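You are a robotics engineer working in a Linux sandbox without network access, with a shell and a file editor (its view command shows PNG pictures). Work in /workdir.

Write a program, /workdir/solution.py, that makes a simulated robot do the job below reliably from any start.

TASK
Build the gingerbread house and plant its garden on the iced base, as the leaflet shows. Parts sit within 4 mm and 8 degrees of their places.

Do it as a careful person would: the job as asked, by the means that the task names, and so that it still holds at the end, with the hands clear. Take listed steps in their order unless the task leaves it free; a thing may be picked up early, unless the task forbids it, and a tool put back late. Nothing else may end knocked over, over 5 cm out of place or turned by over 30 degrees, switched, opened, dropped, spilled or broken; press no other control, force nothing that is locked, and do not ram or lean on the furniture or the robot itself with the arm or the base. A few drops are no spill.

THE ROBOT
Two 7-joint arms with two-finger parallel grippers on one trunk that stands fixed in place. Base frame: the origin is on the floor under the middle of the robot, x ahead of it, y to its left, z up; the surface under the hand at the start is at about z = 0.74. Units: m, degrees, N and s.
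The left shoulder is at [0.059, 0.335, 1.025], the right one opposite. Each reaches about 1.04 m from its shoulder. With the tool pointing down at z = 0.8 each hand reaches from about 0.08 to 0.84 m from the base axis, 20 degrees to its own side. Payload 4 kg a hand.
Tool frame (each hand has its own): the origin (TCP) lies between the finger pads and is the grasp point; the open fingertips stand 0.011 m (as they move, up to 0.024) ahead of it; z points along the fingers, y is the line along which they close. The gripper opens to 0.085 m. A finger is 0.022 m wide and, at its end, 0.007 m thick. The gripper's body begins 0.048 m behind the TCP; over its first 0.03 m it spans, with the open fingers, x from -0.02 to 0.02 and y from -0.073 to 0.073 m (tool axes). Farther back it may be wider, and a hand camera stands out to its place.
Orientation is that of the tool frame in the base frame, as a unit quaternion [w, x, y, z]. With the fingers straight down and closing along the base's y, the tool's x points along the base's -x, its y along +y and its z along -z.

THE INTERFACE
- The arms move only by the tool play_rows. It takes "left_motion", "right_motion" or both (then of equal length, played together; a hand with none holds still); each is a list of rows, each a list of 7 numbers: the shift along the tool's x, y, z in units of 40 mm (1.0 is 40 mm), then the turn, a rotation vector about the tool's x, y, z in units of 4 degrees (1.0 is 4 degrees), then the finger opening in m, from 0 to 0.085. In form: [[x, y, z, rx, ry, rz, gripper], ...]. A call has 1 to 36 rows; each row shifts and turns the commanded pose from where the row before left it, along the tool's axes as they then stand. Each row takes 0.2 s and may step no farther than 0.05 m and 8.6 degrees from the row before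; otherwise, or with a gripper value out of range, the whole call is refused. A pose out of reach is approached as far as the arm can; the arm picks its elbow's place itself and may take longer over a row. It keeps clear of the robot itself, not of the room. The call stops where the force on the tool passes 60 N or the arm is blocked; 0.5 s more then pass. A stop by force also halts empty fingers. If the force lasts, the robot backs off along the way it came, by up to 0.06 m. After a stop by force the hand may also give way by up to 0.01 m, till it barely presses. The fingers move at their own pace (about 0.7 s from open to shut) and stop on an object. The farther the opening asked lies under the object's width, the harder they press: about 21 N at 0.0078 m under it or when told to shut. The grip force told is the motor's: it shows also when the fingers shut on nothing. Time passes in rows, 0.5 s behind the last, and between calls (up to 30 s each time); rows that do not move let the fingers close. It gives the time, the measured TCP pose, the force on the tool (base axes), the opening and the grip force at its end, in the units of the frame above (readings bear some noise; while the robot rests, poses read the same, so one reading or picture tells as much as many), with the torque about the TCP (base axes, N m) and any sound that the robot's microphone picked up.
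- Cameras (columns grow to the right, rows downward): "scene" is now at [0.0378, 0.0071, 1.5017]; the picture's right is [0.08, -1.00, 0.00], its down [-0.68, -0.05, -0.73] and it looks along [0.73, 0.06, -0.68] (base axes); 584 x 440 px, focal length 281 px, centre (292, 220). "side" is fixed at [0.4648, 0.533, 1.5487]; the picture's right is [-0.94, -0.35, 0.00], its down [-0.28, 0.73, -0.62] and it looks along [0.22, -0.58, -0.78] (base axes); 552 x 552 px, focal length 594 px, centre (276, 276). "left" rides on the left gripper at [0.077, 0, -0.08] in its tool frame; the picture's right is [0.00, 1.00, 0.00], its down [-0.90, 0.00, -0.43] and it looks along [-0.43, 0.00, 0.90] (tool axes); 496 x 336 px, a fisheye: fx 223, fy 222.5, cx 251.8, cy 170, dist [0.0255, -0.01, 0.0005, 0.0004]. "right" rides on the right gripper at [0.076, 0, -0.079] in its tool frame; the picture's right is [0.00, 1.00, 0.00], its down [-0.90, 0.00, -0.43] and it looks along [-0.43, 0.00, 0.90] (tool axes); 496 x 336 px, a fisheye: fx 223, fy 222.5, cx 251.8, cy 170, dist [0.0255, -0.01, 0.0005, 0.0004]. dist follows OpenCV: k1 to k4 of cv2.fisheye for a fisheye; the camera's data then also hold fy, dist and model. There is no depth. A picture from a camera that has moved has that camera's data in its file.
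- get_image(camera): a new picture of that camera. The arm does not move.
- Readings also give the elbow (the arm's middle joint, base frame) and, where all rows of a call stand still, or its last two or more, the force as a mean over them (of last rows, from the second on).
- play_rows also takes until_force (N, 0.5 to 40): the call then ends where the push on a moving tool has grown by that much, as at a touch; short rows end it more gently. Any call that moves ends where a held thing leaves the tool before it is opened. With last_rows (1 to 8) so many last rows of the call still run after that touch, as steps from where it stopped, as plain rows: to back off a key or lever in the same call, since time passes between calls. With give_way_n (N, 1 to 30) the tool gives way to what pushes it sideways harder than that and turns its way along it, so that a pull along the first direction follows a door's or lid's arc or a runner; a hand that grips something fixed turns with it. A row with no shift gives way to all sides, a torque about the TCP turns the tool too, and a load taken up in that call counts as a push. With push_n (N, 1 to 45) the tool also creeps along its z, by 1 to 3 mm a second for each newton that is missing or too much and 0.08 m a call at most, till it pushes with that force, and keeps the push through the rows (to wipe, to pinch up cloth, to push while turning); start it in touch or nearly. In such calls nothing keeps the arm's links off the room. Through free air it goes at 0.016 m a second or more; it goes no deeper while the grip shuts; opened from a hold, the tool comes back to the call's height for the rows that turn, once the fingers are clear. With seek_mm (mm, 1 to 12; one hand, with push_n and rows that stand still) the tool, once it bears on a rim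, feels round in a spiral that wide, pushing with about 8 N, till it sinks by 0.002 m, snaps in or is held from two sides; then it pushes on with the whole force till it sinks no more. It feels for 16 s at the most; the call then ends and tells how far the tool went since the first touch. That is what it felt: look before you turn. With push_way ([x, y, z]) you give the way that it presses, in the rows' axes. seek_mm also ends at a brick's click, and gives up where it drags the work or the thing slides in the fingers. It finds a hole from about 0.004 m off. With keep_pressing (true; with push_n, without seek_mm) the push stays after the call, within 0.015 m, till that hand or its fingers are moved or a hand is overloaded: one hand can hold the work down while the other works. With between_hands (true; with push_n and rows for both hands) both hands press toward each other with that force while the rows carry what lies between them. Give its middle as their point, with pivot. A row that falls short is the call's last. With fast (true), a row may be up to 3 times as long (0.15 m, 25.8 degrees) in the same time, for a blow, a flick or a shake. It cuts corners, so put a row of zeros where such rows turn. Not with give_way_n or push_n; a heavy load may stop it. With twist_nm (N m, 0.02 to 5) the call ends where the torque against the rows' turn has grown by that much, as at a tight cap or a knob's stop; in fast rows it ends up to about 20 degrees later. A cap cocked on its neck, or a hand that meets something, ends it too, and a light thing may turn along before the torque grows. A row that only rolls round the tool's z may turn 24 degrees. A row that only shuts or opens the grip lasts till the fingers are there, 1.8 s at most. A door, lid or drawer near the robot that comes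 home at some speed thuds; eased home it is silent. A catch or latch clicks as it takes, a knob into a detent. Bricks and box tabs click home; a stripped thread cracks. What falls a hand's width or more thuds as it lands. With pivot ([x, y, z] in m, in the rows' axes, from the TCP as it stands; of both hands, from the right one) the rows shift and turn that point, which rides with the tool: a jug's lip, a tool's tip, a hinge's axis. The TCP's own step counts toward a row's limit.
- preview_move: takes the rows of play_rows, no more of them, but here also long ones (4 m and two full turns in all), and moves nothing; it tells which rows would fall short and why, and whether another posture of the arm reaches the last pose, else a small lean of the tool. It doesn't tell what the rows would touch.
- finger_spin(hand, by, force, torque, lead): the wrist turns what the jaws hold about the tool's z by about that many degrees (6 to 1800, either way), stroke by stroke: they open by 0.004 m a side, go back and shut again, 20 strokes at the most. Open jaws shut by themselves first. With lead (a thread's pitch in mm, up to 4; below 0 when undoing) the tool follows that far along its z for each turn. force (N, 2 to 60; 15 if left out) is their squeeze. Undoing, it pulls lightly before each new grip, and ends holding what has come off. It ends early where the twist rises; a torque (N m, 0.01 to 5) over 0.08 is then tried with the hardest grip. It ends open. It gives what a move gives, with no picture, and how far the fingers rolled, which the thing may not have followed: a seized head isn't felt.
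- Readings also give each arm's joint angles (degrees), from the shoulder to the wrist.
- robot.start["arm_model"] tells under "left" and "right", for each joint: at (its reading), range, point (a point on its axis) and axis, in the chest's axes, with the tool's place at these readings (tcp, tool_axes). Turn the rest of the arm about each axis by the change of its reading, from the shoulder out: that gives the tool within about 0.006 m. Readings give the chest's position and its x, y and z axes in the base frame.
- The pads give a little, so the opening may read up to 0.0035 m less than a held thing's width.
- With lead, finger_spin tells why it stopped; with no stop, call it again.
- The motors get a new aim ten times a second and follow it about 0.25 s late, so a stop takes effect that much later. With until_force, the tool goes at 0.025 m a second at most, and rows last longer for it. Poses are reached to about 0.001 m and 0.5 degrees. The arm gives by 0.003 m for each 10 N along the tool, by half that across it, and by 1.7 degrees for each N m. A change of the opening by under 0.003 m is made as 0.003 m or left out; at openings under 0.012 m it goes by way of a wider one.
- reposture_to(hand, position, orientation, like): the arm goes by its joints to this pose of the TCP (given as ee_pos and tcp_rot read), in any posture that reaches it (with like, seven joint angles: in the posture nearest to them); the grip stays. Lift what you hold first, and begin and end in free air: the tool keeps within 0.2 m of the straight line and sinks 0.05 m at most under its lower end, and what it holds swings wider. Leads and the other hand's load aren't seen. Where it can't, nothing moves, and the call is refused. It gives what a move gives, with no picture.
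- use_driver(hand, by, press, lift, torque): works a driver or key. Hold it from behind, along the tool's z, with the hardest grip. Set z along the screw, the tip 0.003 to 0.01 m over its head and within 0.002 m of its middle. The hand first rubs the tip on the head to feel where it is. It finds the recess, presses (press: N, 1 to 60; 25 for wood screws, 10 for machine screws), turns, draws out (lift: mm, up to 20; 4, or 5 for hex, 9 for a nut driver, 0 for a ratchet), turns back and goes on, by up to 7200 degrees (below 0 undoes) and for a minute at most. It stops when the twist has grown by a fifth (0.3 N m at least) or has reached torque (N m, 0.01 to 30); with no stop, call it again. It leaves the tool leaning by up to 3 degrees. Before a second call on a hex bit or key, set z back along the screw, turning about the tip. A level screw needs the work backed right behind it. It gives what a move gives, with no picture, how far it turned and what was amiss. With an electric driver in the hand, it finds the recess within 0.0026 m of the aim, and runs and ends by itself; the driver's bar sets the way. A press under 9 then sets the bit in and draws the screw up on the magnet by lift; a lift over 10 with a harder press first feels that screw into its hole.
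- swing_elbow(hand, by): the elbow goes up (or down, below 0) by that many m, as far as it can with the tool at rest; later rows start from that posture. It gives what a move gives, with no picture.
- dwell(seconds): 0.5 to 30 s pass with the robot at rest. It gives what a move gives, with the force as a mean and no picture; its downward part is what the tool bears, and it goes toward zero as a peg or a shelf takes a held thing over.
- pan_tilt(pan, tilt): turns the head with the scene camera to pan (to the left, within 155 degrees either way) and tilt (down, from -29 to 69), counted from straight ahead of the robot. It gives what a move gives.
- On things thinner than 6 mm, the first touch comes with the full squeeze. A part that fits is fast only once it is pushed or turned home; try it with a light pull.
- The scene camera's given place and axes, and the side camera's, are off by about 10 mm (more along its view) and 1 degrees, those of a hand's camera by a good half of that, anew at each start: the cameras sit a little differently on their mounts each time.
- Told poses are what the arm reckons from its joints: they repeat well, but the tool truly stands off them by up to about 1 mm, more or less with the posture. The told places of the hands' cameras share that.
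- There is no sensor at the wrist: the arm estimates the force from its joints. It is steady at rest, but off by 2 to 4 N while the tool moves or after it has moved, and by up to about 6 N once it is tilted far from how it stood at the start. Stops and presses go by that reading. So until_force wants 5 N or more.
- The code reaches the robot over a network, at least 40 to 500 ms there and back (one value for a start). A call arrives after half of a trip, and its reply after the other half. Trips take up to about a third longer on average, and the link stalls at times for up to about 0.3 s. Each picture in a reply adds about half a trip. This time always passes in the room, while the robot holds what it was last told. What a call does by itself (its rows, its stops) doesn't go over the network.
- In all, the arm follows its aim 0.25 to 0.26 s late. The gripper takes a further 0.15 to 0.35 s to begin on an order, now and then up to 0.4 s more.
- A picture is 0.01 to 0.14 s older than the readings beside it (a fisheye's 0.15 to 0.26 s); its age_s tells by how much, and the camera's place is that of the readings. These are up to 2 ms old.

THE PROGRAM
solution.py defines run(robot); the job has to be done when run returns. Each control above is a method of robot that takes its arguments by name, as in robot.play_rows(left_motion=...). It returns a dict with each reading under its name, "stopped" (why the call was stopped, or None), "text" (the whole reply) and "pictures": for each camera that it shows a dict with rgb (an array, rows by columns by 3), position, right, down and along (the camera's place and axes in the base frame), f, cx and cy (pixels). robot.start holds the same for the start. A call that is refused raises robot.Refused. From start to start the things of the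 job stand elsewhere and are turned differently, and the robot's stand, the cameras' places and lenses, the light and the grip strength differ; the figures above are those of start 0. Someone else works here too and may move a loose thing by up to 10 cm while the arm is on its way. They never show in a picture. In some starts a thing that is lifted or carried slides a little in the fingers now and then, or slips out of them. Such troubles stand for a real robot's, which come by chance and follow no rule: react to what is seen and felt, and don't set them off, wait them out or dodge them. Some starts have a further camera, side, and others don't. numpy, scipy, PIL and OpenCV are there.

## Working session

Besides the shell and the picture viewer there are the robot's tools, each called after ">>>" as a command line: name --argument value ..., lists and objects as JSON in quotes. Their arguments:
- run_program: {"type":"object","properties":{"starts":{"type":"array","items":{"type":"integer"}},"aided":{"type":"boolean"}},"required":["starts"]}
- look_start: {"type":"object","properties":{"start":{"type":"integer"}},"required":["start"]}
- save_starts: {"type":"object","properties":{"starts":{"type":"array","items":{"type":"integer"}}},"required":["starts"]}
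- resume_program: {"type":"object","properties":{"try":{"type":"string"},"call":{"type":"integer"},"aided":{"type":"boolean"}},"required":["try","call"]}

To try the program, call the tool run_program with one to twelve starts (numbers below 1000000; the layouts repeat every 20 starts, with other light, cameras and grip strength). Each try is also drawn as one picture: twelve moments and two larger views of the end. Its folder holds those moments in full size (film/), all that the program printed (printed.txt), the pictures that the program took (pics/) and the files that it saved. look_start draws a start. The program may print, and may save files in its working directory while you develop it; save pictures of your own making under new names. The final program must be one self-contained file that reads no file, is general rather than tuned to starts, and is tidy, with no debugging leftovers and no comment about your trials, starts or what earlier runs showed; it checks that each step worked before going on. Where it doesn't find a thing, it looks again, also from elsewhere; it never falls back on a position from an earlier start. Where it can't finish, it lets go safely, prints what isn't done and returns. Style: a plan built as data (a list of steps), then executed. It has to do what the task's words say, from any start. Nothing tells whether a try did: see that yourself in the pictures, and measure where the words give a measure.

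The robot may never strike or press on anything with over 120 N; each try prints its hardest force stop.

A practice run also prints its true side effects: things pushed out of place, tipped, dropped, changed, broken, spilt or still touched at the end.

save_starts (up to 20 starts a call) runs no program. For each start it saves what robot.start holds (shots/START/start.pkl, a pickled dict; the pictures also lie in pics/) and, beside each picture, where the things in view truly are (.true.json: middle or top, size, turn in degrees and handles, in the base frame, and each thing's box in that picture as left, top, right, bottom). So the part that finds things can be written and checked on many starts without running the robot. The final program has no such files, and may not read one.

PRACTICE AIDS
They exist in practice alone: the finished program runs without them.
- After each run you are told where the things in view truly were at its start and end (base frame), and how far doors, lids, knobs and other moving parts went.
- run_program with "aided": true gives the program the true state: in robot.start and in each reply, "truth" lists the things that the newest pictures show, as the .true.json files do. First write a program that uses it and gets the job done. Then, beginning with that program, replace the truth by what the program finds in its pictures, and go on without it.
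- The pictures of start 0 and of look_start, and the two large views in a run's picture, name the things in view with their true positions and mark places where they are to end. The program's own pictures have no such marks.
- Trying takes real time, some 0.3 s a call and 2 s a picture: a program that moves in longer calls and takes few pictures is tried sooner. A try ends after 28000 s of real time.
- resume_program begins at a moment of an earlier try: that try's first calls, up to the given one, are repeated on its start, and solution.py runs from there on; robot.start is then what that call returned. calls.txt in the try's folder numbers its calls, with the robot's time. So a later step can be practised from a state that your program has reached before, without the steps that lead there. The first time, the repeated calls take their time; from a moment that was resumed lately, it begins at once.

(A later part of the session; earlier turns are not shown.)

```bash
cd /workdir && cat src/c_view.py
```

```text
# ---------------------------------------------------------------- pictures

# Where each colour fades in and out, in red against green and in blue against green.
COLOURS = dict(brown=[(0.24, 0.38, 0.62, 0.78), (-0.85, -0.65, -0.24, -0.1)],
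               red=[(0.3, 0.6, 3, 4), (-0.36, -0.2, 0.2, 0.4)],
               orange=[(-0.3, -0.1, 3, 4), (-4, -3, -0.75, -0.5)],
               green=[(-4, -3, -0.5, -0.28), (-4, -3, -0.35, -0.15)],
               white=[(-0.17, -0.05, 0.08, 0.2), (-0.17, -0.05, 0.08, 0.2)])


class View:
    """One picture and the place that it was taken from."""

    def __init__(self, picture):
        self.rgb = np.ascontiguousarray(picture["rgb"], dtype=np.uint8)
        self.focal = np.array([picture["f"], picture.get("fy", picture["f"])], float)
        self.centre = np.array([picture["cx"], picture["cy"]], float)
        self.fisheye = np.array(picture["dist"], float) if picture.get("model") == "fisheye" else None
        u, _, vt = np.linalg.svd(np.array([picture[k] for k in ("right", "down", "along")], float).T)
        self.told = shift(*picture["position"])
        self.told[:3, :3] = u @ vt
        self.pose = self.told
        self.white = np.zeros(2)
        self.open = np.zeros(self.rgb.shape[:2], np.uint8)  # where the picture shows the room
        self.open[2:-2, 2:-2] = 1
        if self.fisheye is not None:
            rows, columns = np.indices(self.open.shape)
            self.open[np.hypot(columns - self.centre[0], rows - self.centre[1]) > 0.47 * len(columns[0])] = 0
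        self.maps = {}

    def project(self, points):
        x, y, z = np.moveaxis((points - self.pose[:3, 3]) @ self.pose[:3, :3], -1, 0)
        if self.fisheye is None:
            scale = 1 / np.maximum(z, 1e-3)
        else:
            radius = np.maximum(np.hypot(x, y), 1e-9)
            angle = np.minimum(np.arctan2(radius, z), 1.5)
            scale = angle * np.polyval([*self.fisheye[::-1], 1], angle ** 2) / radius
        return np.stack([x * scale, y * scale], -1) * self.focal + self.centre

    @staticmethod
    def sample(image, pixels):
        """The image's values at pixels given as an array of rows x columns x 2."""
        return cv2.remap(image, pixels.astype(np.float32), None, cv2.INTER_LINEAR)

    def hide(self, bodies):
        """Leaves out what these convex bodies (the hand's own fingers) cover."""
        for corners in bodies:
            hull = cv2.convexHull(self.project(corners).round().astype(np.int32))
            cv2.fillConvexPoly(self.open, hull, 0)

    def chroma(self):
        """Red and blue against green, as logarithms, so that shade hardly changes them."""
        logs = np.log(cv2.GaussianBlur(self.rgb.astype(np.float32), (0, 0), 0.6) + 4)
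        return logs[..., [0, 2]] - logs[..., 1:2] - self.white.astype(np.float32)

    def colour(self, name):
        """How much each pixel looks like this colour, from 0 to 1."""
        if name not in self.maps:
            ramps = [np.interp(channel, limits, [0, 1, 1, 0])
                     for channel, limits in zip(np.moveaxis(self.chroma(), -1, 0), COLOURS[name])]
            if name == "white":  # on the icing it shows only against its own shadow
                light = np.log(self.rgb[..., 2] + 4.0)
                ramps.append(np.interp(light - cv2.GaussianBlur(light, (0, 0), 4), (-0.03, 0.05), (0, 1)))
            self.maps[name] = np.min(ramps, 0).astype(np.float32)
        return self.maps[name]


def level_grid(frame, half_x, half_y, step):
    """Points on the frame's x-y plane, as rows (y) x columns (x) x 3."""
    x, y = np.meshgrid(np.arange(-half_x, half_x + step / 2, step), np.arange(-half_y, half_y + step / 2, step))
    return carry(frame, np.stack([x, y, np.zeros_like(x)], -1))


# ---------------------------------------------------------------- the iced base

def spot_base(view):
    """The middle of the white slab on the green board, roughly, or None."""
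    step = 4 * MM
    view.white = np.median(view.chroma(), axis=(0, 1))
    grid = level_grid(shift(0.65, 0, TABLE + 0.024), 0.45, 0.7, step)
    pixels = view.project(grid)
    red, blue = np.moveaxis(view.sample(view.chroma(), pixels), -1, 0)
    light = view.sample(view.rgb, pixels).min(-1)
    green = (red < -0.12) & (blue < -0.03) & (light > 15)
    _, labels, stats, _ = cv2.connectedComponentsWithStats(
        cv2.morphologyEx(green.astype(np.uint8), cv2.MORPH_OPEN, np.ones((3, 3))))
    patches = 1 + np.flatnonzero(stats[1:, cv2.CC_STAT_AREA] * step ** 2 > 0.003)
    if not len(patches):
        return None
    board = np.zeros(green.shape, np.uint8)
    cv2.fillConvexPoly(board, cv2.convexHull(cv2.findNonZero(np.isin(labels, patches).astype(np.uint8))), 1)
    pale = (board > 0) & ~green & (np.hypot(red, blue) < 0.22) & (light > 40)
    pale = cv2.morphologyEx(pale.astype(np.uint8), cv2.MORPH_OPEN, np.ones((3, 3)))
    for outline in sorted(cv2.findContours(pale, cv2.RETR_EXTERNAL, cv2.CHAIN_APPROX_SIMPLE)[0],
                          key=cv2.contourArea, reverse=True):
        (column, row), sides, _ = cv2.minAreaRect(outline)
        if np.all(np.abs(np.sort(sides) * step - BASE_SIZE) < 0.045):
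            return grid[round(row), round(column)]
    return None


def find_holes(view, base, margin):
    """The middles of the dark, hole-sized spots on white, as points in the base's top plane."""
    grid = level_grid(base, *(BASE_SIZE / 2 + margin), 0.4 * MM)
    pixels = view.project(grid)
    light = cv2.GaussianBlur(view.sample(view.rgb[..., 2].astype(np.float32), pixels), (0, 0), 1)
    depth = 1 - light / (cv2.morphologyEx(light, cv2.MORPH_CLOSE, np.ones((33, 33))) + 1)
    deepest = cv2.dilate(depth, np.ones((33, 33)))
    _, labels, stats, _ = cv2.connectedComponentsWithStats(
        ((depth > 0.45 * deepest) & (deepest > 0.15)).astype(np.uint8))
    shown = view.sample(view.open, pixels)
    spots = []
    for label, (left, top, wide, high, area) in enumerate(stats):
        short, long = sorted((wide, high))
        if label and max(8, 0.7 * long) < short and long < 26 and area > 0.66 * short * long:
            box = np.s_[max(top - 6, 0):top + high + 6, max(left - 6, 0):left + wide + 6]
            if shown[box].all():
                spots.append(grid[box][labels[box] == label].mean(0))
    return np.reshape(spots, (-1, 3))


def match_holes(spots):
    """The base's pose that puts most of its holes on the spots, and how many that is."""
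    best, most = None, 0
    for i, j in itertools.permutations(range(len(spots)), 2):
        seen = spots[j] - spots[i]
        for a, b in itertools.combinations(HOLES, 2):
            scale = np.linalg.norm(seen) / np.linalg.norm(b - a)
            if abs(scale - 1) < 0.12 and np.linalg.norm(b - a) > 0.1:
                yaw = turn(z=math.degrees(math.atan2(seen[1], seen[0]) - math.atan2(*(b - a)[1::-1])))
                pose = shift(*(spots[i] - scale * yaw[:3, :3] @ a)) @ yaw
                gaps = np.linalg.norm(carry(pose, scale * HOLES)[:, None] - spots, axis=2).min(1)
                score = np.maximum(0, 1 - (gaps / 0.01) ** 2).sum()
                if score > most:
                    best, most = pose, score
    return best, most


def adjust(sightings, mount, base):
    """The camera mount and base pose that explain the sightings (view, hole, pixel) best."""
    def unpack(v):
        return mount @ twist(v[:6]), base @ twist([*v[6:9], 0, 0, v[9]])

    def misses(v):
        new_mount, new_base = unpack(v)
        for view, _, _ in sightings:
            view.pose = view.told @ new_mount
        return np.concatenate([(view.project(carry(new_base, holes)) - pixels).ravel() / 0.3
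                               for view, holes, pixels in sightings]
                              + [untwist(new_mount) / [6, 6, 10, 0.7, 0.7, 0.7], v[8:9] / 10])

    result = least_squares(misses, np.zeros(10), loss="soft_l1")
    return *unpack(result.x), 0.3 * np.median(np.abs(result.fun))


def colour_cast(views, base):
    """The chroma that the white icing has in these pictures."""
    samples = []
    for view in views:
        pixels = view.project(level_grid(base, *(BASE_SIZE / 2 - 0.01), 5 * MM))
        rgb = view.sample(view.rgb, pixels)
        usable = (rgb.max(-1) < 250) & (rgb.min(-1) > 70) & (view.sample(view.open, pixels) > 0)
        samples.append(view.sample(view.chroma(), pixels)[usable] + view.white)
    return np.median(np.concatenate(samples), 0)


# ---------------------------------------------------------------- finding and measuring parts

SEARCH_STEP = 2.5 * MM
FINE, COARSE = (4, 2.5, 1.5, 1.5), (10, 8, 6, 4, 2.5, 1.5, 1.5)  # a fit's spans for a close and for a rough guess


def match_colour(views, kind, colour, grid, normal, yaws):
    """For each yaw and grid point, how well one colour of the part would fit there."""
    patch = level_grid(np.eye(4), 0.08, 0.08, SEARCH_STEP)
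    heights = np.array(kind.slices) * MM
    gaps = np.min([[piece.gap(patch + height * UP) for height in heights]
                   for piece in kind.shape if piece.colour == colour], 0)
    inside, outside = gaps < 0, (gaps > 4 * MM) & (gaps < 11 * MM)
    scores = np.zeros((len(yaws), *grid.shape[:2]), np.float32)
    for height, kernel in zip(heights, np.float32(inside / inside.sum() - outside / outside.sum())):
        votes, voters = 0, 0.3
        for view in views:
            pixels = view.project(grid + height * normal)
            shown = view.sample(view.open, pixels) * (np.linalg.norm(grid - view.pose[:3, 3], axis=2) < 0.36)
            votes, voters = votes + view.sample(view.colour(colour), pixels) * shown, voters + shown
        for score, yaw in zip(scores, yaws):
            spin = cv2.getRotationMatrix2D(((len(kernel) - 1) / 2,) * 2, -yaw, 1)
            score += cv2.filter2D(np.float32(votes / voters), -1, cv2.warpAffine(kernel, spin, kernel.shape))
    return scores


def search(views, kind, level, count=6):
    """Likely poses of a part whose origin lies in this frame's x-y plane, the best first."""
    grid = level_grid(level, 0.24, 0.46, SEARCH_STEP)
    yaws = [0] if kind.spin == 2 else range(0, 180, 9)
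    colours = {piece.colour for piece in kind.shape}
    scores = np.prod([match_colour(views, kind, colour, grid, level[:3, 2], yaws).clip(0) for colour in colours], 0)
    best = scores.max(0) ** (1 / len(colours))
    peaks = np.argwhere((best == cv2.dilate(best, np.ones((11, 11)))) & (best > 0.15))
    return [shift(*(grid[i, j] - level[:3, 3])) @ level @ turn(z=yaws[scores[:, i, j].argmax()])
            for i, j in sorted(peaks, key=lambda peak: -best[tuple(peak)])[:count]]


def outline(view, kind, pose, others):
    """For each piece: its colour, and the points and outward ways of its outline that can be seen."""
    eye = between(pose, view.pose)[:3, 3]
    bodies = [(piece, piece.faces) for piece in [*kind.shape, *kind.cover]]
    bodies += [(piece, piece.faces @ between(other.pose, pose)) for other in others for piece in other.kind.shape]
    for piece in kind.shape:
        rays = piece.corners - eye
        axes = np.linalg.svd(rays.mean(0, keepdims=True))[2]
        flat = rays @ axes[1:].T / np.abs(rays @ axes[:1].T) * view.focal[0]
        loop = cv2.convexHull(np.float32(flat), returnPoints=False).ravel()
        loop = np.r_[loop, loop[0]]
        lengths = np.r_[0, np.cumsum(np.linalg.norm(np.diff(flat[loop], axis=0), axis=1))]
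        marks = np.interp(np.arange(1, lengths[-1], 2.5), lengths, np.arange(len(lengths)))
        a, b = rays[loop[marks.astype(int)]], rays[loop[marks.astype(int) + 1]]
        points = a + (b - a) * (marks % 1)[:, None]
        ways = np.cross(a, b)
        ways /= -np.sign(ways @ rays.mean(0))[:, None] * np.linalg.norm(ways, axis=1, keepdims=True)
        seen = np.ones(len(points), bool)
        for body, faces in bodies:
            if body is not piece or faces is not piece.faces:
                slope = (points + 0.4 * MM * ways) @ faces[:, :3].T
                cross = -(faces[:, :3] @ eye + faces[:, 3]) / np.where(slope == 0, 1e-12, slope)
                enter, leave = np.where(slope < 0, cross, 0).max(1), np.where(slope >= 0, cross, 9).min(1)
                seen &= (enter > leave) | ((enter > 0.985) & (body.colour != piece.colour))
        if seen.any():
            yield piece.colour, points[seen] + eye, ways[seen]


def find_edges(view, kind, pose, others, span):
    """Outline points, their outward ways in the picture, and the pixels where the colour ends."""
    for colour, points, ways in outline(view, kind, pose, others):
        pixels = view.project(carry(pose, points))
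        ways = view.project(carry(pose, points + MM * ways)) - pixels
        scale = np.linalg.norm(ways, axis=1, keepdims=True)
        ways /= scale
        reach = math.ceil(2 * max(2.5, span * np.median(scale)))
        offsets = np.arange(-reach - 3, reach + 4) / 2
        line = pixels[:, None] + offsets[:, None] * ways[:, None]
        profile, shown = view.sample(view.colour(colour), line), view.sample(view.open, line)
        fall = cv2.filter2D(profile, -1, np.float32([[1, 1, 1, 0, -1, -1, -1]]) / 3)[:, 2:-2]
        fall *= cv2.erode(shown, np.ones((1, 7)))[:, 2:-2]
        offsets = offsets[2:-2]
        best = 1 + (fall * np.exp(-2 * (offsets / reach) ** 2))[:, 1:-1].argmax(1)
        before, peak, after = (fall[np.arange(len(best)), best + k] for k in (-1, 0, 1))
        offset = offsets[best] + np.clip((after - before) / (4 * np.maximum(2 * peak - before - after, 1e-3)), -1, 1)
        usable = shown[:, reach - 1:reach + 8].all(1)
        if usable.any():
            yield (points[usable], ways[usable], (pixels + offset[:, None] * ways)[usable], peak[usable] > 0.3)


def end_shift(view, kind, pose, others):
    """How many pixels the far end of a plate that is seen edge-on lies from where it ought to."""
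    shifts = [np.inf]
    for points, ways, pixels, found in find_edges(view, kind, pose, others, 8):
        misses = np.linalg.norm(pixels - view.project(carry(pose, points)), axis=1)
        shifts.extend(np.where(found, misses, np.inf)[np.abs(ways[:, 1]) > 0.8])
    return np.percentile(shifts, 40, method="nearest")


@dataclass
class Fit:
    pose: np.ndarray
    change: np.ndarray  # from the guess, in mm and degrees
    share: float = 0.0  # of the outline in view, how much lies on an edge of the right colour
    points: int = 0

    @property
    def good(self):
        return self.share > 0.5 and self.points >= 15


def fit(views, kind, guess, slack, others=(), spans=(6, 4, 2.5, 1.5, 1.5)):
    """Moves the part's outline onto the edges in the pictures.

    slack says how far off the guess may be (mm and degrees, in the part's axes at its grasp), spans how
    far an edge is looked for in each round (mm), and others are the parts that stand nearby.
    """
    slack = np.r_[slack, 0.5]
    if kind.spin is not None:
        slack[3 + kind.spin] = 0.01
    v = np.zeros(7)  # the last number is how far blur draws the edges in, in pixels
    for span in spans:
        start = guess @ kind.grasp.slid(v)
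        edges = [(view, *edge) for view in views for edge in find_edges(view, kind, start, others, span)]
        if not edges:
            return Fit(guess, np.zeros(6))
        found = np.concatenate([edge[-1] for edge in edges])

        def misses(v):
            pose = guess @ kind.grasp.slid(v)
            return np.concatenate([((view.project(carry(pose, points)) - pixels) * ways).sum(1)
                                   for view, points, ways, pixels, _ in edges]) - 0.4 - v[6]

        miss = misses(v)
        slopes = np.transpose([(misses(v + 0.1 * unit) - miss) / 0.1 for unit in np.eye(7)])
        step = np.zeros(7)
        for softness in (span, 0.7 * span, 0.5 * span):
            weights = found / (1 + ((miss + slopes @ step) / softness) ** 2)
            step = -np.linalg.solve(slopes.T * weights @ slopes + np.diag(slack ** -2.0),
                                    slopes.T @ (weights * miss) + v / slack ** 2)
        v += step
    return Fit(guess @ kind.grasp.slid(v), v[:6], np.mean(found & (np.abs(misses(v)) < 1.2)), len(found))


def best_fit(views, kind, guess, *settings):
    """Like fit, but makes sure that a striped part has not been matched a stripe off."""
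    seen = fit(views, kind, guess, *settings)
    rivals = [fit(views, kind, seen.pose @ at(x, 0), *settings) for x in kind.echoes]
    return max([seen, *rivals], key=lambda other: other.share + 0.04 * (other is seen))


def fit_level(views, kind, guess, others):
    return best_fit(views, kind, guess, [6, 6, 0.7, 0.3, 0.3, 8], others)


def fit_askew(views, kind, guess, others):
    """For a roof or the stick after a fall, when it may lie level or not."""
    level, askew = fit_level(views, kind, guess, others), best_fit(views, kind, guess, [8] * 6, others, COARSE)
    seen = askew if askew.share > max(0.6, level.share + 0.1) else level
    return seen if seen.points >= 60 else replace(seen, share=0)


def fit_toppled(views, kind, guess, others):
    """For a garden piece after a fall. It is tried pointing all ways, and so has to match all the better."""
    head, _, _ = kind.toppled.lie(guess)
    poses = [kind.toppled.pose(head, yaw, degrees) for yaw in range(0, 360, 30) for degrees in (55, 90, 125)]
    tries = [fit(views, kind.on_its_side, pose, [8, 8, 8, 20, 20, 20], others, COARSE) for pose in poses]
    best = max(tries, key=lambda seen: (seen.share - 0.4) * seen.points)
    seen = fit(views, replace(kind, cover=kind.toppled.stalk), best.pose, [1] * 6, others, FINE)
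    return replace(seen, share=(seen.share - 0.1) * (seen.points >= 35))


def distinct(parts):
    """The parts, the surest first, without those that stand where a surer one does."""
    kept = []
    for part in sorted(parts, key=lambda part: -part.share):
        if not any(surer.overlaps(part) for surer in kept):
            kept.append(part)
    return kept


def find_parts(views, kind, levels, others, method, expected=None):
    """The parts of this kind that the pictures show on these levels: the expected one, and any new ones."""
    def new(part):
        return not any(other.overlaps(part) for other in others)

    def measure(guess):
        nearest = sorted(views, key=lambda view: apart(view.pose, guess))[:4]
        seen = method(nearest, kind, guess, [other for other in others if apart(other.pose, guess) < 0.12])
        return [Part(kind, seen.pose, seen.share)] if seen.good else []

    guesses = [guess for level in levels for guess in search(views, kind, level) if new(Part(kind, guess))]
    parts = [part for guess in guesses for part in measure(guess) if new(part)]
    return distinct(parts if expected is None else parts + measure(expected))
```

```bash
cd /workdir && cat src/d_arm.py
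```

```text
# ---------------------------------------------------------------- one arm

LOOK_HEIGHT = 0.125  # of the TCP over the base, at which empty fingers clear the finished house
CAMERA_BODY = np.array(list(itertools.product((25, 100), (-25, 25), (-65, -110)))) * MM  # in the tool's frame


def finger_bodies(width):
    """Convex bodies, in the tool's frame, that enclose the fingers at this opening."""
    gap, tip = width / MM / 2, 24 - 13 * (width / 0.085) ** 2.3
    sections = [[(gap - 0.5, tip), (gap + 8, tip), (gap + 8, tip - 40), (gap - 0.5, tip - 40)],
                [(gap + 4, tip - 18), (gap + 14, tip - 22), (gap + 24, tip - 44), (gap, tip - 44)],
                [(gap + 3, tip - 42), (gap + 26, tip - 42), (70, -66), (70, -75), (14, -75), (14, -56)]]
    bodies = [[(x, side * y, z) for y, z in section for x in (-half, half)]
              for section, half in zip(sections, (11, 12, 19)) for side in (-1, 1)]
    palm = [(x, y, z) for x in (-25, 25) for y in (-40, 40) for z in (-52, -75)]
    return [np.array(corners) * MM for corners in [*bodies, palm]]


def clearance(tool, grasp, points):
    """How near the hand, opened for the grasp, would come to these points on its way straight down to the pose."""
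    bodies = [carry(tool, body) for body in [*finger_bodies(grasp.opening * MM), CAMERA_BODY]]
    return min(Piece("black", np.r_[body, body + UP] / MM).gap(points).min() for body in bodies)


class Arm:
    WRIST = 0.31    # from the TCP back to the wrist
    REACH = 0.72    # from the shoulder to the wrist, with a little to spare
    WIDE = 0.085
    ELBOW_UP = [-35, 24, -45, 92, 17, 71, 167]  # the joint angles from which the whole board is in reach

    def __init__(self, robot, name):
        self.robot, self.name = robot, name
        self.side = 1 if name == "left" else -1
        self.shoulder = np.array([0.059, 0.335 * self.side, 1.025])
        self.home = shift(0.48, 0.36 * self.side, 1.0) @ DOWN
        self.mount = np.eye(4)  # how the hand camera sits off its told place
        self.white = np.zeros(2)  # the hand camera's colour cast
        self.base = None  # the iced base's pose, as this arm measures it
        self.holding = None  # the grasp with which a part is held
        self.taken_at = None  # the tool's pose when it was taken
        self.read(robot.start)
        self.aim = self.tool
        self.opening = min(self.width, self.WIDE)

    def read(self, reply):
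        w, x, y, z = reply[f"{self.name}_tcp_rot"]
        self.tool = shift(*reply[f"{self.name}_ee_pos"])
        self.tool[:3, :3] = Rotation.from_quat([x, y, z, w]).as_matrix()
        self.width = reply[f"{self.name}_grip_width"]
        self.squeeze = reply[f"{self.name}_grip_force"]
        self.stopped = reply["stopped"]
        if self.holding and (self.squeeze < 0.7 or "left the tool" in (self.stopped or "")):
            self.holding, self.aim = None, self.tool
            raise Dropped("the part slipped out of the fingers")

    def play(self, rows, **options):
        self.read(self.robot.play_rows(**{f"{self.name}_motion": rows}, **options))

    def rest(self):
        self.read(self.robot.dwell(seconds=0.5))

    def look(self):
        self.rest()
        view = View(self.robot.get_image(camera=self.name)["pictures"][self.name])
        view.pose, view.white = view.told @ self.mount, self.white
        view.hide([carry(self.tool, body) for body in finger_bodies(self.width)])
        return view

    def attitude(self, pose):
        """The hand's lean from straight down, and its heading within the wrist's range of roll."""
        axis = np.cross(pose[:3, 2], UP)
        size = np.linalg.norm(axis)
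        lean = axis * math.degrees(math.atan2(size, -pose[2, 2])) / max(size, 1e-9)
        yaw = heading(turn(*-lean) @ pose @ DOWN)
        return np.r_[lean[:2], self.side * ((self.side * yaw + 30) % 360 - 30)]

    def line(self, start, end, step):
        """Poses from start to end, rolling the way round that the wrist allows."""
        first = self.attitude(start)
        change, way = self.attitude(end) - first, end[:3, 3] - start[:3, 3]
        count = max(1, math.ceil(max(np.linalg.norm(way) / step, np.linalg.norm(change) / 7.5)))
        poses = []
        for t in np.arange(1, count + 1) / count:
            lean_x, lean_y, yaw = first + t * change
            poses.append(shift(*(start[:3, 3] + t * way)) @ turn(lean_x, lean_y) @ turn(z=yaw) @ DOWN)
        return poses

    def near(self, pose):
        miss = untwist(between(pose, self.tool))
        return np.linalg.norm(miss[:3]) < 5 and np.linalg.norm(miss[3:]) < 2

    def move(self, *stations, step=0.04, **options):
        """Goes straight through the stations; tells whether the last one was reached."""
        poses = [self.aim]
        for station in stations:
            poses += self.line(poses[-1], station, step)
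        for first in range(0, len(poses) - 1, 36):
            leg = poses[first:first + 37]
            self.play([[*map(float, untwist(between(a, b)) / [40, 40, 40, 4, 4, 4]), self.opening]
                       for a, b in zip(leg, leg[1:])], **options)
            if not self.stopped and not self.near(leg[-1]):
                self.rest()  # the arm lags behind its aim
            if self.stopped or not self.near(leg[-1]):
                self.aim = self.tool
                return False
        self.aim = poses[-1]
        return True

    def settle(self, pose):
        """Goes to a pose nearby and takes out what is left of the error."""
        for _ in range(4):
            if not np.allclose(self.aim, pose):
                self.move(pose, step=0.01)
            self.rest()
            miss = (self.tool - pose)[:3, 3]
            if np.linalg.norm(miss * [1, 1, 0.5]) < 0.35 * MM:
                break
            self.aim = shift(*(0.7 * miss)) @ self.aim

    def lower(self, pose, step=0.005, force=6):
        """Goes slowly to the pose and stops at a touch; tells how high above it the tool ends."""
        self.move(pose, step=step, until_force=force)
        self.rest()
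        return (self.tool - pose)[2, 3]

    def travel(self, pose, height, via=None):
        """Goes up to the height, across to above the pose (or above via), and down to the pose."""
        def above(station):
            lifted = raised(station, max(0.0, height - station[2, 3]))
            out = lifted[:3, 3] - self.WRIST * lifted[:3, 2] - self.shoulder
            span = math.sqrt(max(self.REACH ** 2 - out[2] ** 2, 0.1))
            return shift(*(out[:2] * min(0.0, span / np.hypot(*out[:2]) - 1))) @ lifted

        if not self.move(above(self.aim), above(pose if via is None else via), pose):
            if self.stopped or not self.move(pose):
                raise Trouble(f"the {self.name} arm did not get to {pose[:3, 3].round(3)}")

    def tour(self, poses, height):
        """Takes a picture from each pose, with open fingers, and goes between them this high over the base."""
        self.spread(self.WIDE)
        views = []
        for pose in poses:
            self.travel(pose, self.base[2, 3] + height)
            views.append(self.look())
        return views

    def bring(self, pose, via=None):
        """Carries the held part to the pose, lower if the way does not lead over the house."""
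        way = carry(np.linalg.inv(self.base), np.linspace(self.aim[:3, 3], pose[:3, 3]))
        over_house = np.all(np.abs(way[:, :2]) < HOUSE_SIZE / 2, 1).any()
        self.travel(pose, self.base[2, 3] + (self.holding.carry - (0 if over_house else 55)) * MM, via)

    def reaches(self, pose):
        return np.linalg.norm(pose[:3, 3] - self.WRIST * pose[:3, 2] - self.shoulder) < self.REACH

    def lean_into_reach(self, pose, pivot, axis=None):
        """Leans the pose about a level axis through the pivot, no more than the reach asks."""
        if axis is None:
            axis = np.cross(UP, pivot - self.shoulder)
        for degrees in sorted(np.arange(-30, 30.5, 0.5), key=abs):
            leant = swung(pose, pivot, degrees * axis / np.linalg.norm(axis))
            if self.reaches(leant):
                return leant
        raise Trouble(f"{pivot.round(3)} is out of the {self.name} arm's reach")

    def fingers(self, opening):
        self.opening = float(opening)
        self.play([[0, 0, 0, 0, 0, 0, self.opening]])

    def spread(self, opening):
        """Sets the opening for the next move, once the fingers are too high to catch under the eaves."""
        rise = self.base[2, 3] + LOOK_HEIGHT - self.aim[2, 3]
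        if rise > 0.01:
            self.move(raised(self.aim, rise))
        self.opening = opening

    def grip(self, grasp):
        """Closes on a part, and tells whether it is held.

        The fingers stop a little short of a thin plate now and then, so they try from several openings.
        """
        for attempt in range(14):
            if attempt or grasp.thin:
                self.fingers((grasp.width + (4, 6.4, 10.4, 4.4, 5.2, 7.3, 3.2)[attempt % 7]) * MM)
            self.fingers(grasp.ask * MM)
            self.rest()
            if self.squeeze > 2:
                if abs(self.width / MM - grasp.width) < 3:
                    self.holding, self.taken_at = grasp, self.aim
                break
        return self.holding is not None

    def draw_out(self, part):
        """Moves a part that has just been taken away from the house, if it reaches under the eaves."""
        if np.all(np.abs(carry(np.linalg.inv(self.base), part.corners)) < EAVES, 1).any():
            outward = (part.middle - self.base[:3, 3])[:2]
            lifted = raised(self.aim, 0.008)
            self.move(lifted, shift(*0.03 * outward / np.linalg.norm(outward)) @ lifted, step=0.004)

    def rub(self, pose, stroke):
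        """Sets the shut fingertips on whatever lies at the pose, and draws them along with a light press."""
        self.fingers(2 * MM)
        self.settle(raised(pose, 0.025))
        self.lower(pose, step=0.0015)
        pressed = raised(self.aim, -1.2 * MM)
        for share in np.linspace(0, 1, 5):  # in short calls, since a call ends where a finger loses its touch
            self.move(shift(*share * stroke) @ pressed, step=0.0012, until_force=12)
        self.move(raised(self.aim, 0.045), step=0.005)

    def let_go(self, grasp, gaps=(4, 14)):
        """Opens the fingers, a little at first, and draws them clear of the part."""
        self.holding = None
        for gap in gaps:
            self.fingers((grasp.width + gap) * MM)
        self.move(grasp.withdrawn(self.aim, 0.055), step=0.015)

    def put_back(self):
        """Sets the held part down where it was taken from."""
        grasp = self.holding
        above = grasp.withdrawn(self.taken_at, 0.03)
        self.bring(above)
        self.settle(above)
        self.lower(self.taken_at, step=0.0015)
        self.let_go(grasp)

    def park(self):
        if not np.allclose(self.aim, self.home):
            self.travel(self.home, 0.95)

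    def raise_elbow(self):
        self.park()
        self.read(self.robot.reposture_to(hand=self.name, position=self.home[:3, 3].tolist(),
                                          orientation=[0, 0, 1, 0], like=self.ELBOW_UP))
        if self.stopped:
            raise Trouble(f"the {self.name} arm was stopped: {self.stopped}")

    def over_base(self, pose, margin=0.0):
        return bool(np.all(np.abs(between(self.base, pose)[:2, 3]) < BASE_SIZE / 2 + margin))

    def viewpoint(self, target, distance, yaw=0.0, lean=(0.0, 0.0)):
        """A pose from which the hand camera sees the target clear of the fingers."""
        pose = (shift(*target) @ turn(lean[0] * self.side, lean[1]) @ turn(z=yaw * self.side) @ DOWN
                @ shift(0.17 * distance - 0.077, 0, 0.08 - distance))
        return self.lean_into_reach(pose, target)
```

```bash
cd /workdir && cat src/e_job.py
```

```text
# ---------------------------------------------------------------- the job

HEAD_POSES = [(0, 48), (20, 48), (-20, 48), (0, 60), (0, 35), (45, 48), (-45, 48)]
# Looks at the base: how far to the arm's own side of its middle, the distance, the hand's heading and lean.
TOUR = [(0, 0.24, 0, (0, 0)), (0.1, 0.18, 0, (0, 0)), (-0.1, 0.18, 0, (0, 0)), (0, 0.2, 0, (0, -25)),
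        (0, 0.2, 30, (25, 0)), (0.05, 0.18, 90, (0, 0)), (0, 0.2, 90, (-25, 0)), (0, 0.2, 180, (0, -25)),
        (0, 0.19, 180, (0, 0)), (-0.05, 0.18, 270, (0, 0)), (0, 0.2, 270, (-25, 0))]
# Looks at the board, from the middle of the base: the usual ones, and others for a second search.
SURVEYS = [[(-0.04, 0.14), (0.09, 0.14), (0.09, 0.32), (-0.04, 0.32)],
           [(-0.08, 0.24), (0.0, 0.08), (0.13, 0.0), (0.12, 0.24), (0.03, 0.38)]]
ROUND_ABOUT = [(-0.05, 0), (0.01, 0.06), (0.05, 0)]  # looks at a fallen piece, from above it
# Looks at the house: the hand's heading and lean.
OVERVIEWS = [(0, (0, -20)), (0, (-25, 0)), (270, (-20, 0))]
# Sideways tries for a part that lands on the rim of its seat (mm; it can lie farther off along the pads).
NUDGES = [(0, 0), *ring(1.3, 4), *ring(2.4, 8), (3.8, 0), (-3.8, 0), (5.2, 0), (-5.2, 0)]
# Ways to take the fallen stick: the spot on it (mm), the hand's lean along and across it, and which way round.
PINCHES = list(itertools.product((0, -16, 16, -32, 32), (25, 10, 38, 50), (0, -8, 8, -16, 16), (0, 180)))
BENCH = (15, 215)  # a free spot on the board, where a roof has lain (mm)
TRIES = 9


class Job:
    def __init__(self, robot):
        self.robot = robot
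        self.arms = [Arm(robot, name) for name in ("left", "right")]
        self.middle = None  # of the base, roughly
        self.waiting = []   # the parts that have been found and not yet used
        self.built = []     # the parts that are in place, with their poses in the base's frame
        self.holders = []   # the wireframes of the holders that parts have been taken from

    def use(self, name):
        """The named arm, once the other one is out of its way."""
        for arm in self.arms:
            if arm.name != name:
                arm.park()
        return next(arm for arm in self.arms if arm.name == name)

    def standing(self, arm):
        return [Part(part.kind, arm.base @ part.pose) for part in self.built]

    def obstacles(self, arm):
        return np.concatenate([wireframe(part.pose, part.kind.shape) for part in self.waiting + self.standing(arm)])

    # ------------------------------------------------------------ finding things

    def get_ready(self):
        self.clear_hands()
        for arm in self.arms:
            with suppress(self.robot.Refused):  # the posture that it has may still do
                arm.raise_elbow()

    def find_base(self):
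        for pan, tilt in HEAD_POSES:
            self.robot.pan_tilt(pan=pan, tilt=tilt)
            self.robot.dwell(seconds=0.5)
            self.middle = spot_base(View(self.robot.get_image(camera="scene")["pictures"]["scene"]))
            if self.middle is not None:
                return
        raise Trouble("the iced base is not in sight")

    def measure_base(self, hand):
        """Finds the base's pose and the hand camera's mount together, from the holes seen from all round."""
        arm, sightings = self.use(hand), []
        for aside, distance, yaw, lean in TOUR + TOUR[::-1]:
            arm.travel(arm.viewpoint(self.middle + [0, aside * arm.side, 0], distance, yaw, lean), 0)
            view = arm.look()
            if arm.base is None:
                pose, score = match_holes(find_holes(view, shift(*self.middle), 0.06))
                if score < len(HOLES) - 2:
                    continue
                arm.base = pose
            spots = find_holes(view, arm.base, 0.01)
            if len(spots) < 2:
                continue
            gaps = np.linalg.norm(carry(arm.base, HOLES)[:, None] - spots, axis=2)
            seen = gaps.min(1) < 0.022
            sightings.append((view, HOLES[seen], view.project(spots[gaps.argmin(1)[seen]])))
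            arm.mount, arm.base, error = adjust(sightings, arm.mount, arm.base)
            self.middle = arm.base[:3, 3]
            if len(sightings) >= len(TOUR) and error < 0.8:
                arm.white = colour_cast([sighting[0] for sighting in sightings], arm.base)
                return
        raise Trouble(f"the {hand} camera cannot make out the holes in the base")

    @staticmethod
    def look_down(arm, targets):
        return arm.tour([arm.viewpoint(target, 0.26) for target in targets], 0.15)

    def survey(self, hand, kinds=KINDS, targets=SURVEYS[0], astray=False):
        """Looks over the board on this hand's side and notes the parts that are not yet known."""
        arm = self.use(hand)
        views = self.look_down(arm, [self.middle + [x, y * arm.side, 0] for x, y in targets])
        for kind in kinds:
            self.note(kind, self.find(arm, views, kind, astray), astray)

    def find(self, arm, views, kind, astray, expected=None):
        def on(heights, method, expected=None):
            levels = [raised(arm.base, height * MM) for height in heights]
            return find_parts(views, kind, levels, self.waiting + self.standing(arm), method, expected)

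        if astray and kind.fallen:
            return on([kind.rest, *kind.fallen], fit_askew, expected)
        parts = on([kind.rest], fit_level, expected)
        if astray and kind.toppled:
            parts = [part for part in parts if part.share > 0.7]
            parts += on(np.array([BOARD, 0]) + HEAD_RADIUS - np.mean(kind.slices), fit_toppled)
        return distinct(parts)

    def note(self, kind, parts, astray=True):
        """Puts parts on the list, but no more of their kind than the kit has, and the surest ones."""
        self.waiting += [replace(part, astray=astray) for part in parts]
        self.waiting.sort(key=lambda part: -part.share)
        for part in [part for part in self.built + self.waiting if part.kind is kind][kind.count:]:
            self.waiting.remove(part)

    def choose(self, hand, kind):
        """Takes a part off the list, one that has fallen or else the nearest to the hand, and gives the arm for it."""
        for name, targets in itertools.product((hand, "left" if hand == "right" else "right"), SURVEYS):
            if sum(part.kind is kind for part in self.waiting + self.built) < kind.count:
                self.survey(name, [kind], targets, astray=True)
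        arm = self.use(hand)
        parts = [part for part in self.waiting if part.kind is kind and part.pose[1, 3] * arm.side > -0.2]
        if not parts:
            raise Trouble(f"no {kind.name} is to be found within the {hand} arm's reach")
        part = max(parts, key=lambda part: (part.lying or arm.over_base(part.pose), part.pose[1, 3] * arm.side))
        self.waiting.remove(part)
        if kind.holder and not part.astray:
            self.holders.append(wireframe(part.pose, kind.holder))
        if kind is STICK and part.lying:  # either hand reaches the ridge
            arm = self.use(self.best_pinch(self.arms, part)[0].name)
        return arm, part

    # ------------------------------------------------------------ taking a part

    @staticmethod
    def grasp_pose(arm, part, facing):
        """Where the tool takes a part: of the ways that its symmetry allows, the one nearest to facing."""
        if part.lying:
            return part.pose @ part.model.grasp.hold
        change = heading(arm.base) + facing - heading(part.pose)
        pose = part.pose @ turn(z=change if part.kind.spin == 2 else 180 * round(change / 180))
        return arm.lean_into_reach(pose @ part.kind.grasp.hold, pose[:3, 3], pose[:3, 0])

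    @staticmethod
    def two_looks(arm, tool):
        """Poses above this pose of the tool, and above and beside it, that keep the fingers off the house."""
        across = tool[:3, 1] * -np.sign(tool[:3, 1] @ (tool[:3, 3] - arm.shoulder))
        poses = [raised(tool, 0.055), raised(shift(*(0.06 * across)) @ tool, 0.075)]
        for pose in poses:
            if arm.over_base(pose, margin=0.03):
                pose[2, 3] = max(pose[2, 3], arm.base[2, 3] + LOOK_HEIGHT)
        return [arm.lean_into_reach(pose, tool[:3, 3] - 0.03 * UP) for pose in poses]

    def look_at(self, arm, part, facing):
        if part.lying:
            return self.look_down(arm, [part.middle + [x, y * arm.side, -0.02] for x, y in ROUND_ABOUT])
        arm.spread(0.06)
        (above, beside), views = self.two_looks(arm, self.grasp_pose(arm, part, facing)), []
        for pose, height in ((beside, 0.16), (above, 0)):
            arm.travel(pose, arm.base[2, 3] + height)
            views.append(arm.look())
        return views

    def reach_round(self, arm, part, facing, views):
        """Lowers the open fingers round the part; tells whether it is between them, and draws back if not."""
        model, others = part.model, self.standing(arm)
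        tool = self.grasp_pose(arm, part, facing)
        arm.opening = model.grasp.opening * MM
        arm.settle(model.grasp.withdrawn(tool, 0.055))
        short = arm.lower(tool)
        if short < (2.5 + 18 * abs(tool[2, 1])) * MM:  # one finger of a hand that leans sideways touches down early
            view = arm.look()
            slack = [0.5, 3, 3, 3, 0.3, 0.3] if part.toppled else [3, 3, 0.5, 0.3, 0.3, 3]
            there = fit([view], model, part.pose, slack, others, FINE)
            if there.share > 0.35 and apart(there.pose, part.pose) < 3 * MM:
                part.pose = fit([*views, view], model, part.pose, slack, others, FINE).pose
                arm.settle(raised(self.grasp_pose(arm, part, facing), max(0, short - MM)))
                return True
        arm.move(model.grasp.withdrawn(arm.aim, 0.055), step=0.015)
        return False

    def take(self, arm, part, facing):
        """Measures the part closely and closes the fingers on it; tells whether it is held."""
        views = self.look_at(arm, part, facing)
        found = self.find(arm, views, part.kind, part.astray, None if part.toppled else part.pose)
        near = [other for other in found if np.linalg.norm(other.middle - part.middle) < 0.025]
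        if not near:
            self.note(part.kind, found)
            return False
        part.pose = near[0].pose
        make_ready = self.aim_at_stick if part.kind is STICK else self.aim_at_piece
        if (not part.lying or make_ready(arm, part)) and self.reach_round(arm, part, facing, views):
            if arm.grip(part.model.grasp):
                if part.kind.fallen:
                    arm.draw_out(part)
                return True
            arm.let_go(part.model.grasp)
        self.waiting.append(part)
        return False

    # ------------------------------------------------------------ the stick or a garden piece after a fall

    def best_pinch(self, arms, part):
        """The arm, the stick's pose and the grasp that keep clear of the house and leave the fingers most room.

        A spot on the stick counts for less each time that it has been tried.
        """
        rise = math.degrees(math.asin(part.pose[2, 0]))
        unrolled = shift(*part.pose[:3, 3]) @ turn(z=heading(part.pose)) @ turn(y=-rise)
        tried, ways = [grasp.along for grasp in part.pinches], []
        for arm in arms:
            parts, ledges = self.obstacles(arm), np.concatenate([wireframe(arm.base, SLAB), *self.holders])
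            for along, lean, roll, half in PINCHES:
                pose, grasp = unrolled @ turn(z=half) @ turn(x=roll), pinch(along, lean)
                tool = pose @ grasp.hold
                above = grasp.withdrawn(tool, 0.055)
                if arm.reaches(above) and all(clearance(station, grasp, parts) > MM for station in (tool, above)):
                    room = min(clearance(tool, grasp, ledges) / MM, 1)
                    cost = 3 * tried.count(along) + (abs(along) + abs(lean - 25) + 8 * abs(roll)) / 100
                    ways.append((room - cost, arm, pose, grasp))
        if not ways:
            raise Trouble("the stick lies where the hands cannot get at it")
        return max(ways, key=lambda way: way[0])[1:]

    def aim_at_stick(self, arm, part):
        """Brings the hand over the stick and tells so, unless it lies against the base; then rolls it away."""
        _, part.pose, grasp = self.best_pinch([arm], part)
        part.pinches += (grasp,)
        tool, arm.opening = part.pose @ grasp.hold, grasp.opening * MM
        arm.travel(grasp.withdrawn(tool, 0.055), arm.base[2, 3] + 0.15)
        *spot, height = between(arm.base, part.pose @ at(grasp.along, 0))[:3, 3]
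        away = arm.base[:3, :2] @ (spot - np.clip(spot, -BASE_SIZE / 2, BASE_SIZE / 2))
        gap = np.linalg.norm(away)
        if height > -5 * MM or not 0 < gap < 18 * MM:
            return True
        arm.rub(shift(*away / gap * (9.5 * MM - gap)) @ tool, away / gap * np.clip(2 * gap - 5 * MM, 6 * MM, 14 * MM))
        return False

    def aim_at_piece(self, arm, part):
        """Slants the hand over the garden piece and tells so, if it lies on the bench; else works it toward there."""
        toppled = part.kind.toppled
        bench = carry(arm.base, np.array([BENCH[0], BENCH[1] * arm.side, BOARD + HEAD_RADIUS]) * MM)
        head, yaw, degrees = toppled.lie(part.pose)
        if np.linalg.norm(head - bench) > 0.022 or abs(yaw - 90 * arm.side) > 18 or abs(degrees - toppled.tilt) > 20:
            self.lay_out(arm, part, bench)
            return False
        part.pose = toppled.pose([*head[:2], bench[2]], yaw, toppled.tilt)
        arm.opening = toppled.grasp.opening * MM
        arm.travel(raised(part.pose @ toppled.grasp.hold, 0.055), arm.base[2, 3] + LOOK_HEIGHT)
        return True

    def lay_out(self, arm, part, bench):
        """Takes the piece by its head from above and lays it on the bench, with its pin toward the house."""
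        toppled, others = part.kind.toppled, self.obstacles(arm)
        grasp = replace(toppled.grasp, height=0, lean=0, back=18)
        head, yaw, degrees = toppled.lie(part.pose)
        outward = np.cross(UP, head - self.middle) / np.linalg.norm(head - self.middle)
        tools = [arm.lean_into_reach(shift(*head) @ turn(*lean * outward) @ turn(z=yaw + half) @ grasp.hold, head)
                 for lean in (0, 16) for half in (0, 180)]
        tool = max(tools, key=lambda tool: min(clearance(tool, grasp, others), 0.01))
        if clearance(tool, grasp, others) < MM:
            raise Trouble(f"the {part.kind.name} lies too near to the other parts to be taken")
        arm.opening = grasp.opening * MM
        arm.travel(grasp.withdrawn(tool, 0.03), arm.base[2, 3] + 0.15)
        if arm.lower(tool, step=0.002) > 3 * MM:  # a finger stands on an edge: roll the piece away from it
            aside = shift(*0.014 * tool[:3, 1] * np.sign(tool[:3, 1] @ (bench - head)))
            arm.move(raised(arm.aim, 0.002), raised(aside @ arm.aim, 0.002), step=0.002, until_force=6)
        elif arm.grip(grasp):
            arm.move(grasp.withdrawn(arm.aim, 0.03), step=0.006)
            hold = between(toppled.pose(head, yaw, degrees), tool)
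            part.pose = toppled.pose(bench, 90 * arm.side, np.clip(toppled.tilt, degrees - 25, degrees + 25))
            arm.bring(raised(part.pose @ hold, 0.03))
            arm.lower(raised(part.pose @ hold, 0.002), step=0.002)
        arm.let_go(grasp, gaps=[7])

    # ------------------------------------------------------------ setting a part

    def measure_hold(self, arm, kind):
        """The tool's pose in the held part's frame, allowing for what it has clearly slid in the fingers."""
        seen = fit([arm.look()], kind, arm.tool @ np.linalg.inv(kind.grasp.hold), [0.7, 0.4, 3, 0.5, 1.3, 1.3],
                   self.standing(arm), spans=(5, 5, 3, 2, 1.5, 1.5))
        return between(kind.grasp.slid(seen.change * (np.abs(seen.change) > 2.2) * seen.good), kind.grasp.hold)

    @staticmethod
    def insert(arm, goal):
        """Lowers the tool to the goal; tells whether the held part went home, and draws back if not."""
        grasp = arm.holding
        above = raised(goal, grasp.entry * MM)
        arm.settle(above)
        step, force = (1.5 * MM, 6) if grasp.thin else (0.4 * MM, 5)  # a harder touch would tip a round part
        if arm.lower(raised(goal, grasp.let_go * MM), step, force) / MM + grasp.let_go < grasp.inside:
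            return True
        arm.move(raised(arm.aim, (above - arm.aim)[2, 3]), step=0.005)
        return False

    def seat(self, arm, kind, place, wary):
        """Lifts the held part, carries it level to the place and sets it in; tells whether it went home.

        How a plate has slid cannot be measured from its edge, so a plate gets one try for each grip,
        and none if it seems to have slid while there are tries to spare (wary).
        """
        grasp = kind.grasp
        arm.move(grasp.withdrawn(arm.aim, 0.03), step=0.006)
        level = shift(*place[:3, 3]) @ turn(z=heading(place)) @ grasp.hold
        arm.bring(raised(place @ grasp.hold, grasp.entry * MM), via=level)
        if not grasp.thin:
            return any(self.insert(arm, place @ at(*nudge) @ self.measure_hold(arm, kind)) for nudge in NUDGES)
        if wary and end_shift(arm.look(), kind, arm.tool @ np.linalg.inv(grasp.hold), self.standing(arm)) > 5:
            return False
        return self.insert(arm, place @ grasp.hold)

    def overview(self, arm):
        return arm.tour([arm.viewpoint(self.middle + 0.04 * UP, 0.24, yaw, lean) for yaw, lean in OVERVIEWS], 0.19)

    def measure_placed(self, arm, views, part):
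        """Where the pictures show a part that ought to be in its place, and whether that is near enough."""
        others = [Part(other.kind, arm.base @ other.pose) for other in self.built if other is not part]
        seen = best_fit(views, part.kind, arm.base @ part.pose, [2, 2, 2, 2, 2, 3], others, FINE)
        error = untwist(between(arm.base @ part.pose, seen.pose))
        keeled_over = part.kind.toppled and error[2] < -2.5  # a round head hardly shows its tilt
        return seen, seen.good and not keeled_over and np.all(np.abs(error) < [3.5, 3.5, 5.5, 7, 7, 7])

    def check(self, arm, part):
        """Tells whether the part just set is in its place; if it is seen elsewhere, notes it to be taken again."""
        arm.spread(0.06)
        views = []
        for pose in self.two_looks(arm, arm.base @ part.pose @ part.kind.grasp.hold):
            arm.travel(pose, min(pose[2, 3], arm.base[2, 3] + LOOK_HEIGHT))
            views.append(arm.look())
        if self.measure_placed(arm, views, part)[1]:
            return True
        views += self.overview(arm)
        seen, right = self.measure_placed(arm, views, part)
        if not right:
            others, method = self.waiting + self.standing(arm), fit_askew if part.kind.fallen else fit_level
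            self.note(part.kind, find_parts(views, part.kind, [arm.base @ part.pose], others, method, seen.pose))
        return right

    def set_part(self, hand, kind, place, facing):
        placed = Part(kind, place)
        for attempt in range(TRIES):
            arm, part = self.choose(hand, kind)
            try:
                if not self.take(arm, part, heading(place) if arm.over_base(part.pose) else facing):
                    continue
                if not self.seat(arm, replace(kind, grasp=arm.holding), arm.base @ place, wary=attempt < 3):
                    arm.put_back()
                    continue
            except Dropped:
                print(f"The {kind.name} slipped out of the fingers; looking for it.")
            arm.let_go(part.model.grasp)
            if self.check(arm, placed):
                self.built.append(placed)
                return
        raise Trouble(f"the {kind.name} could not be set in its place")

    # ------------------------------------------------------------ ending

    def inspect(self):
        """Looks at every part once more, but for the walls, which are hidden under the parts that they bear."""
        amiss = [part for part in self.built if part.kind is not WALL]
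        for hand in ("right", "left"):
            arm = self.use(hand)
            views = self.overview(arm)
            amiss = [part for part in amiss if not self.measure_placed(arm, views, part)[1]]
            if not amiss:
                return
        raise Trouble(f"not seen in place: {', '.join(part.kind.name for part in amiss)}")

    def clear_hands(self):
        for arm in self.arms:
            arm.opening = arm.WIDE
            arm.park()

    def give_up(self):
        """Sets down what is held and takes the hands away, as far as that can be done."""
        for arm in self.arms:
            with suppress(Trouble, self.robot.Refused):
                if arm.holding:
                    arm.put_back()
            with suppress(Trouble, self.robot.Refused):
                arm.holding = None
                arm.move(raised(arm.aim, max(0, TABLE + 0.17 - arm.aim[2, 3])), step=0.015)
                arm.opening = arm.WIDE
                arm.park()


# ---------------------------------------------------------------- the plan

def slope(side):
    return at(0, 0, 88.5) @ turn(x=-35 * side) @ at(0, 33.5 * side, 0, 90 * side)


# Each part's step names the hand, the kind, the place on the base, and the heading to take it with.
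PLAN = [
    ("bring the arms into their working posture", Job.get_ready),
    ("find the iced base", Job.find_base),
    ("measure the base with the right hand", Job.measure_base, "right"),
    ("find the parts on the right", Job.survey, "right"),
    ("measure the base with the left hand", Job.measure_base, "left"),
    ("find the parts on the left", Job.survey, "left"),
    ("left wall", Job.set_part, "left", WALL, at(0, 40), 90),
    ("right wall", Job.set_part, "right", WALL, at(0, -40), -90),
    ("back gable", Job.set_part, "right", GABLE, at(40, 0, yaw=-90), -90),
    ("front gable", Job.set_part, "left", GABLE, at(-40, 0, yaw=90), 90),
    ("left roof", Job.set_part, "left", ROOF, slope(1), 0),
    ("right roof", Job.set_part, "right", ROOF, slope(-1), 0),
    ("peppermint stick on the ridge", Job.set_part, "right", STICK, at(0, 0, 95, yaw=180), -90),
    ("first tree", Job.set_part, "left", TREE, at(*TREE_HOLES[0], yaw=-90), -90),
    ("second tree", Job.set_part, "right", TREE, at(*TREE_HOLES[1], yaw=90), 90),
    ("third tree", Job.set_part, "right", TREE, at(*TREE_HOLES[2], yaw=90), 90),
    ("right lollipop", Job.set_part, "right", LOLLIPOP, at(*LOLLIPOP_HOLES[0]), -90),
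    ("left lollipop", Job.set_part, "left", LOLLIPOP, at(*LOLLIPOP_HOLES[1]), 90),
    ("left toadstool", Job.set_part, "left", TOADSTOOL, at(*TOADSTOOL_HOLES[0], yaw=-90), -90),
    ("right toadstool", Job.set_part, "right", TOADSTOOL, at(*TOADSTOOL_HOLES[1], yaw=90), 90),
    ("check the whole", Job.inspect),
    ("take the hands away", Job.clear_hands),
]


def run(robot):
    job = Job(robot)
    for number, (name, action, *details) in enumerate(PLAN):
        try:
            action(job, *details)
        except Exception as trouble:  # whatever it is, the hands must end empty and clear
            job.give_up()
            print(f"Stopped at '{name}': {trouble}. Not done: {'; '.join(step[0] for step in PLAN[number:])}.")
            return
    print("The house is built and the garden planted.")
```

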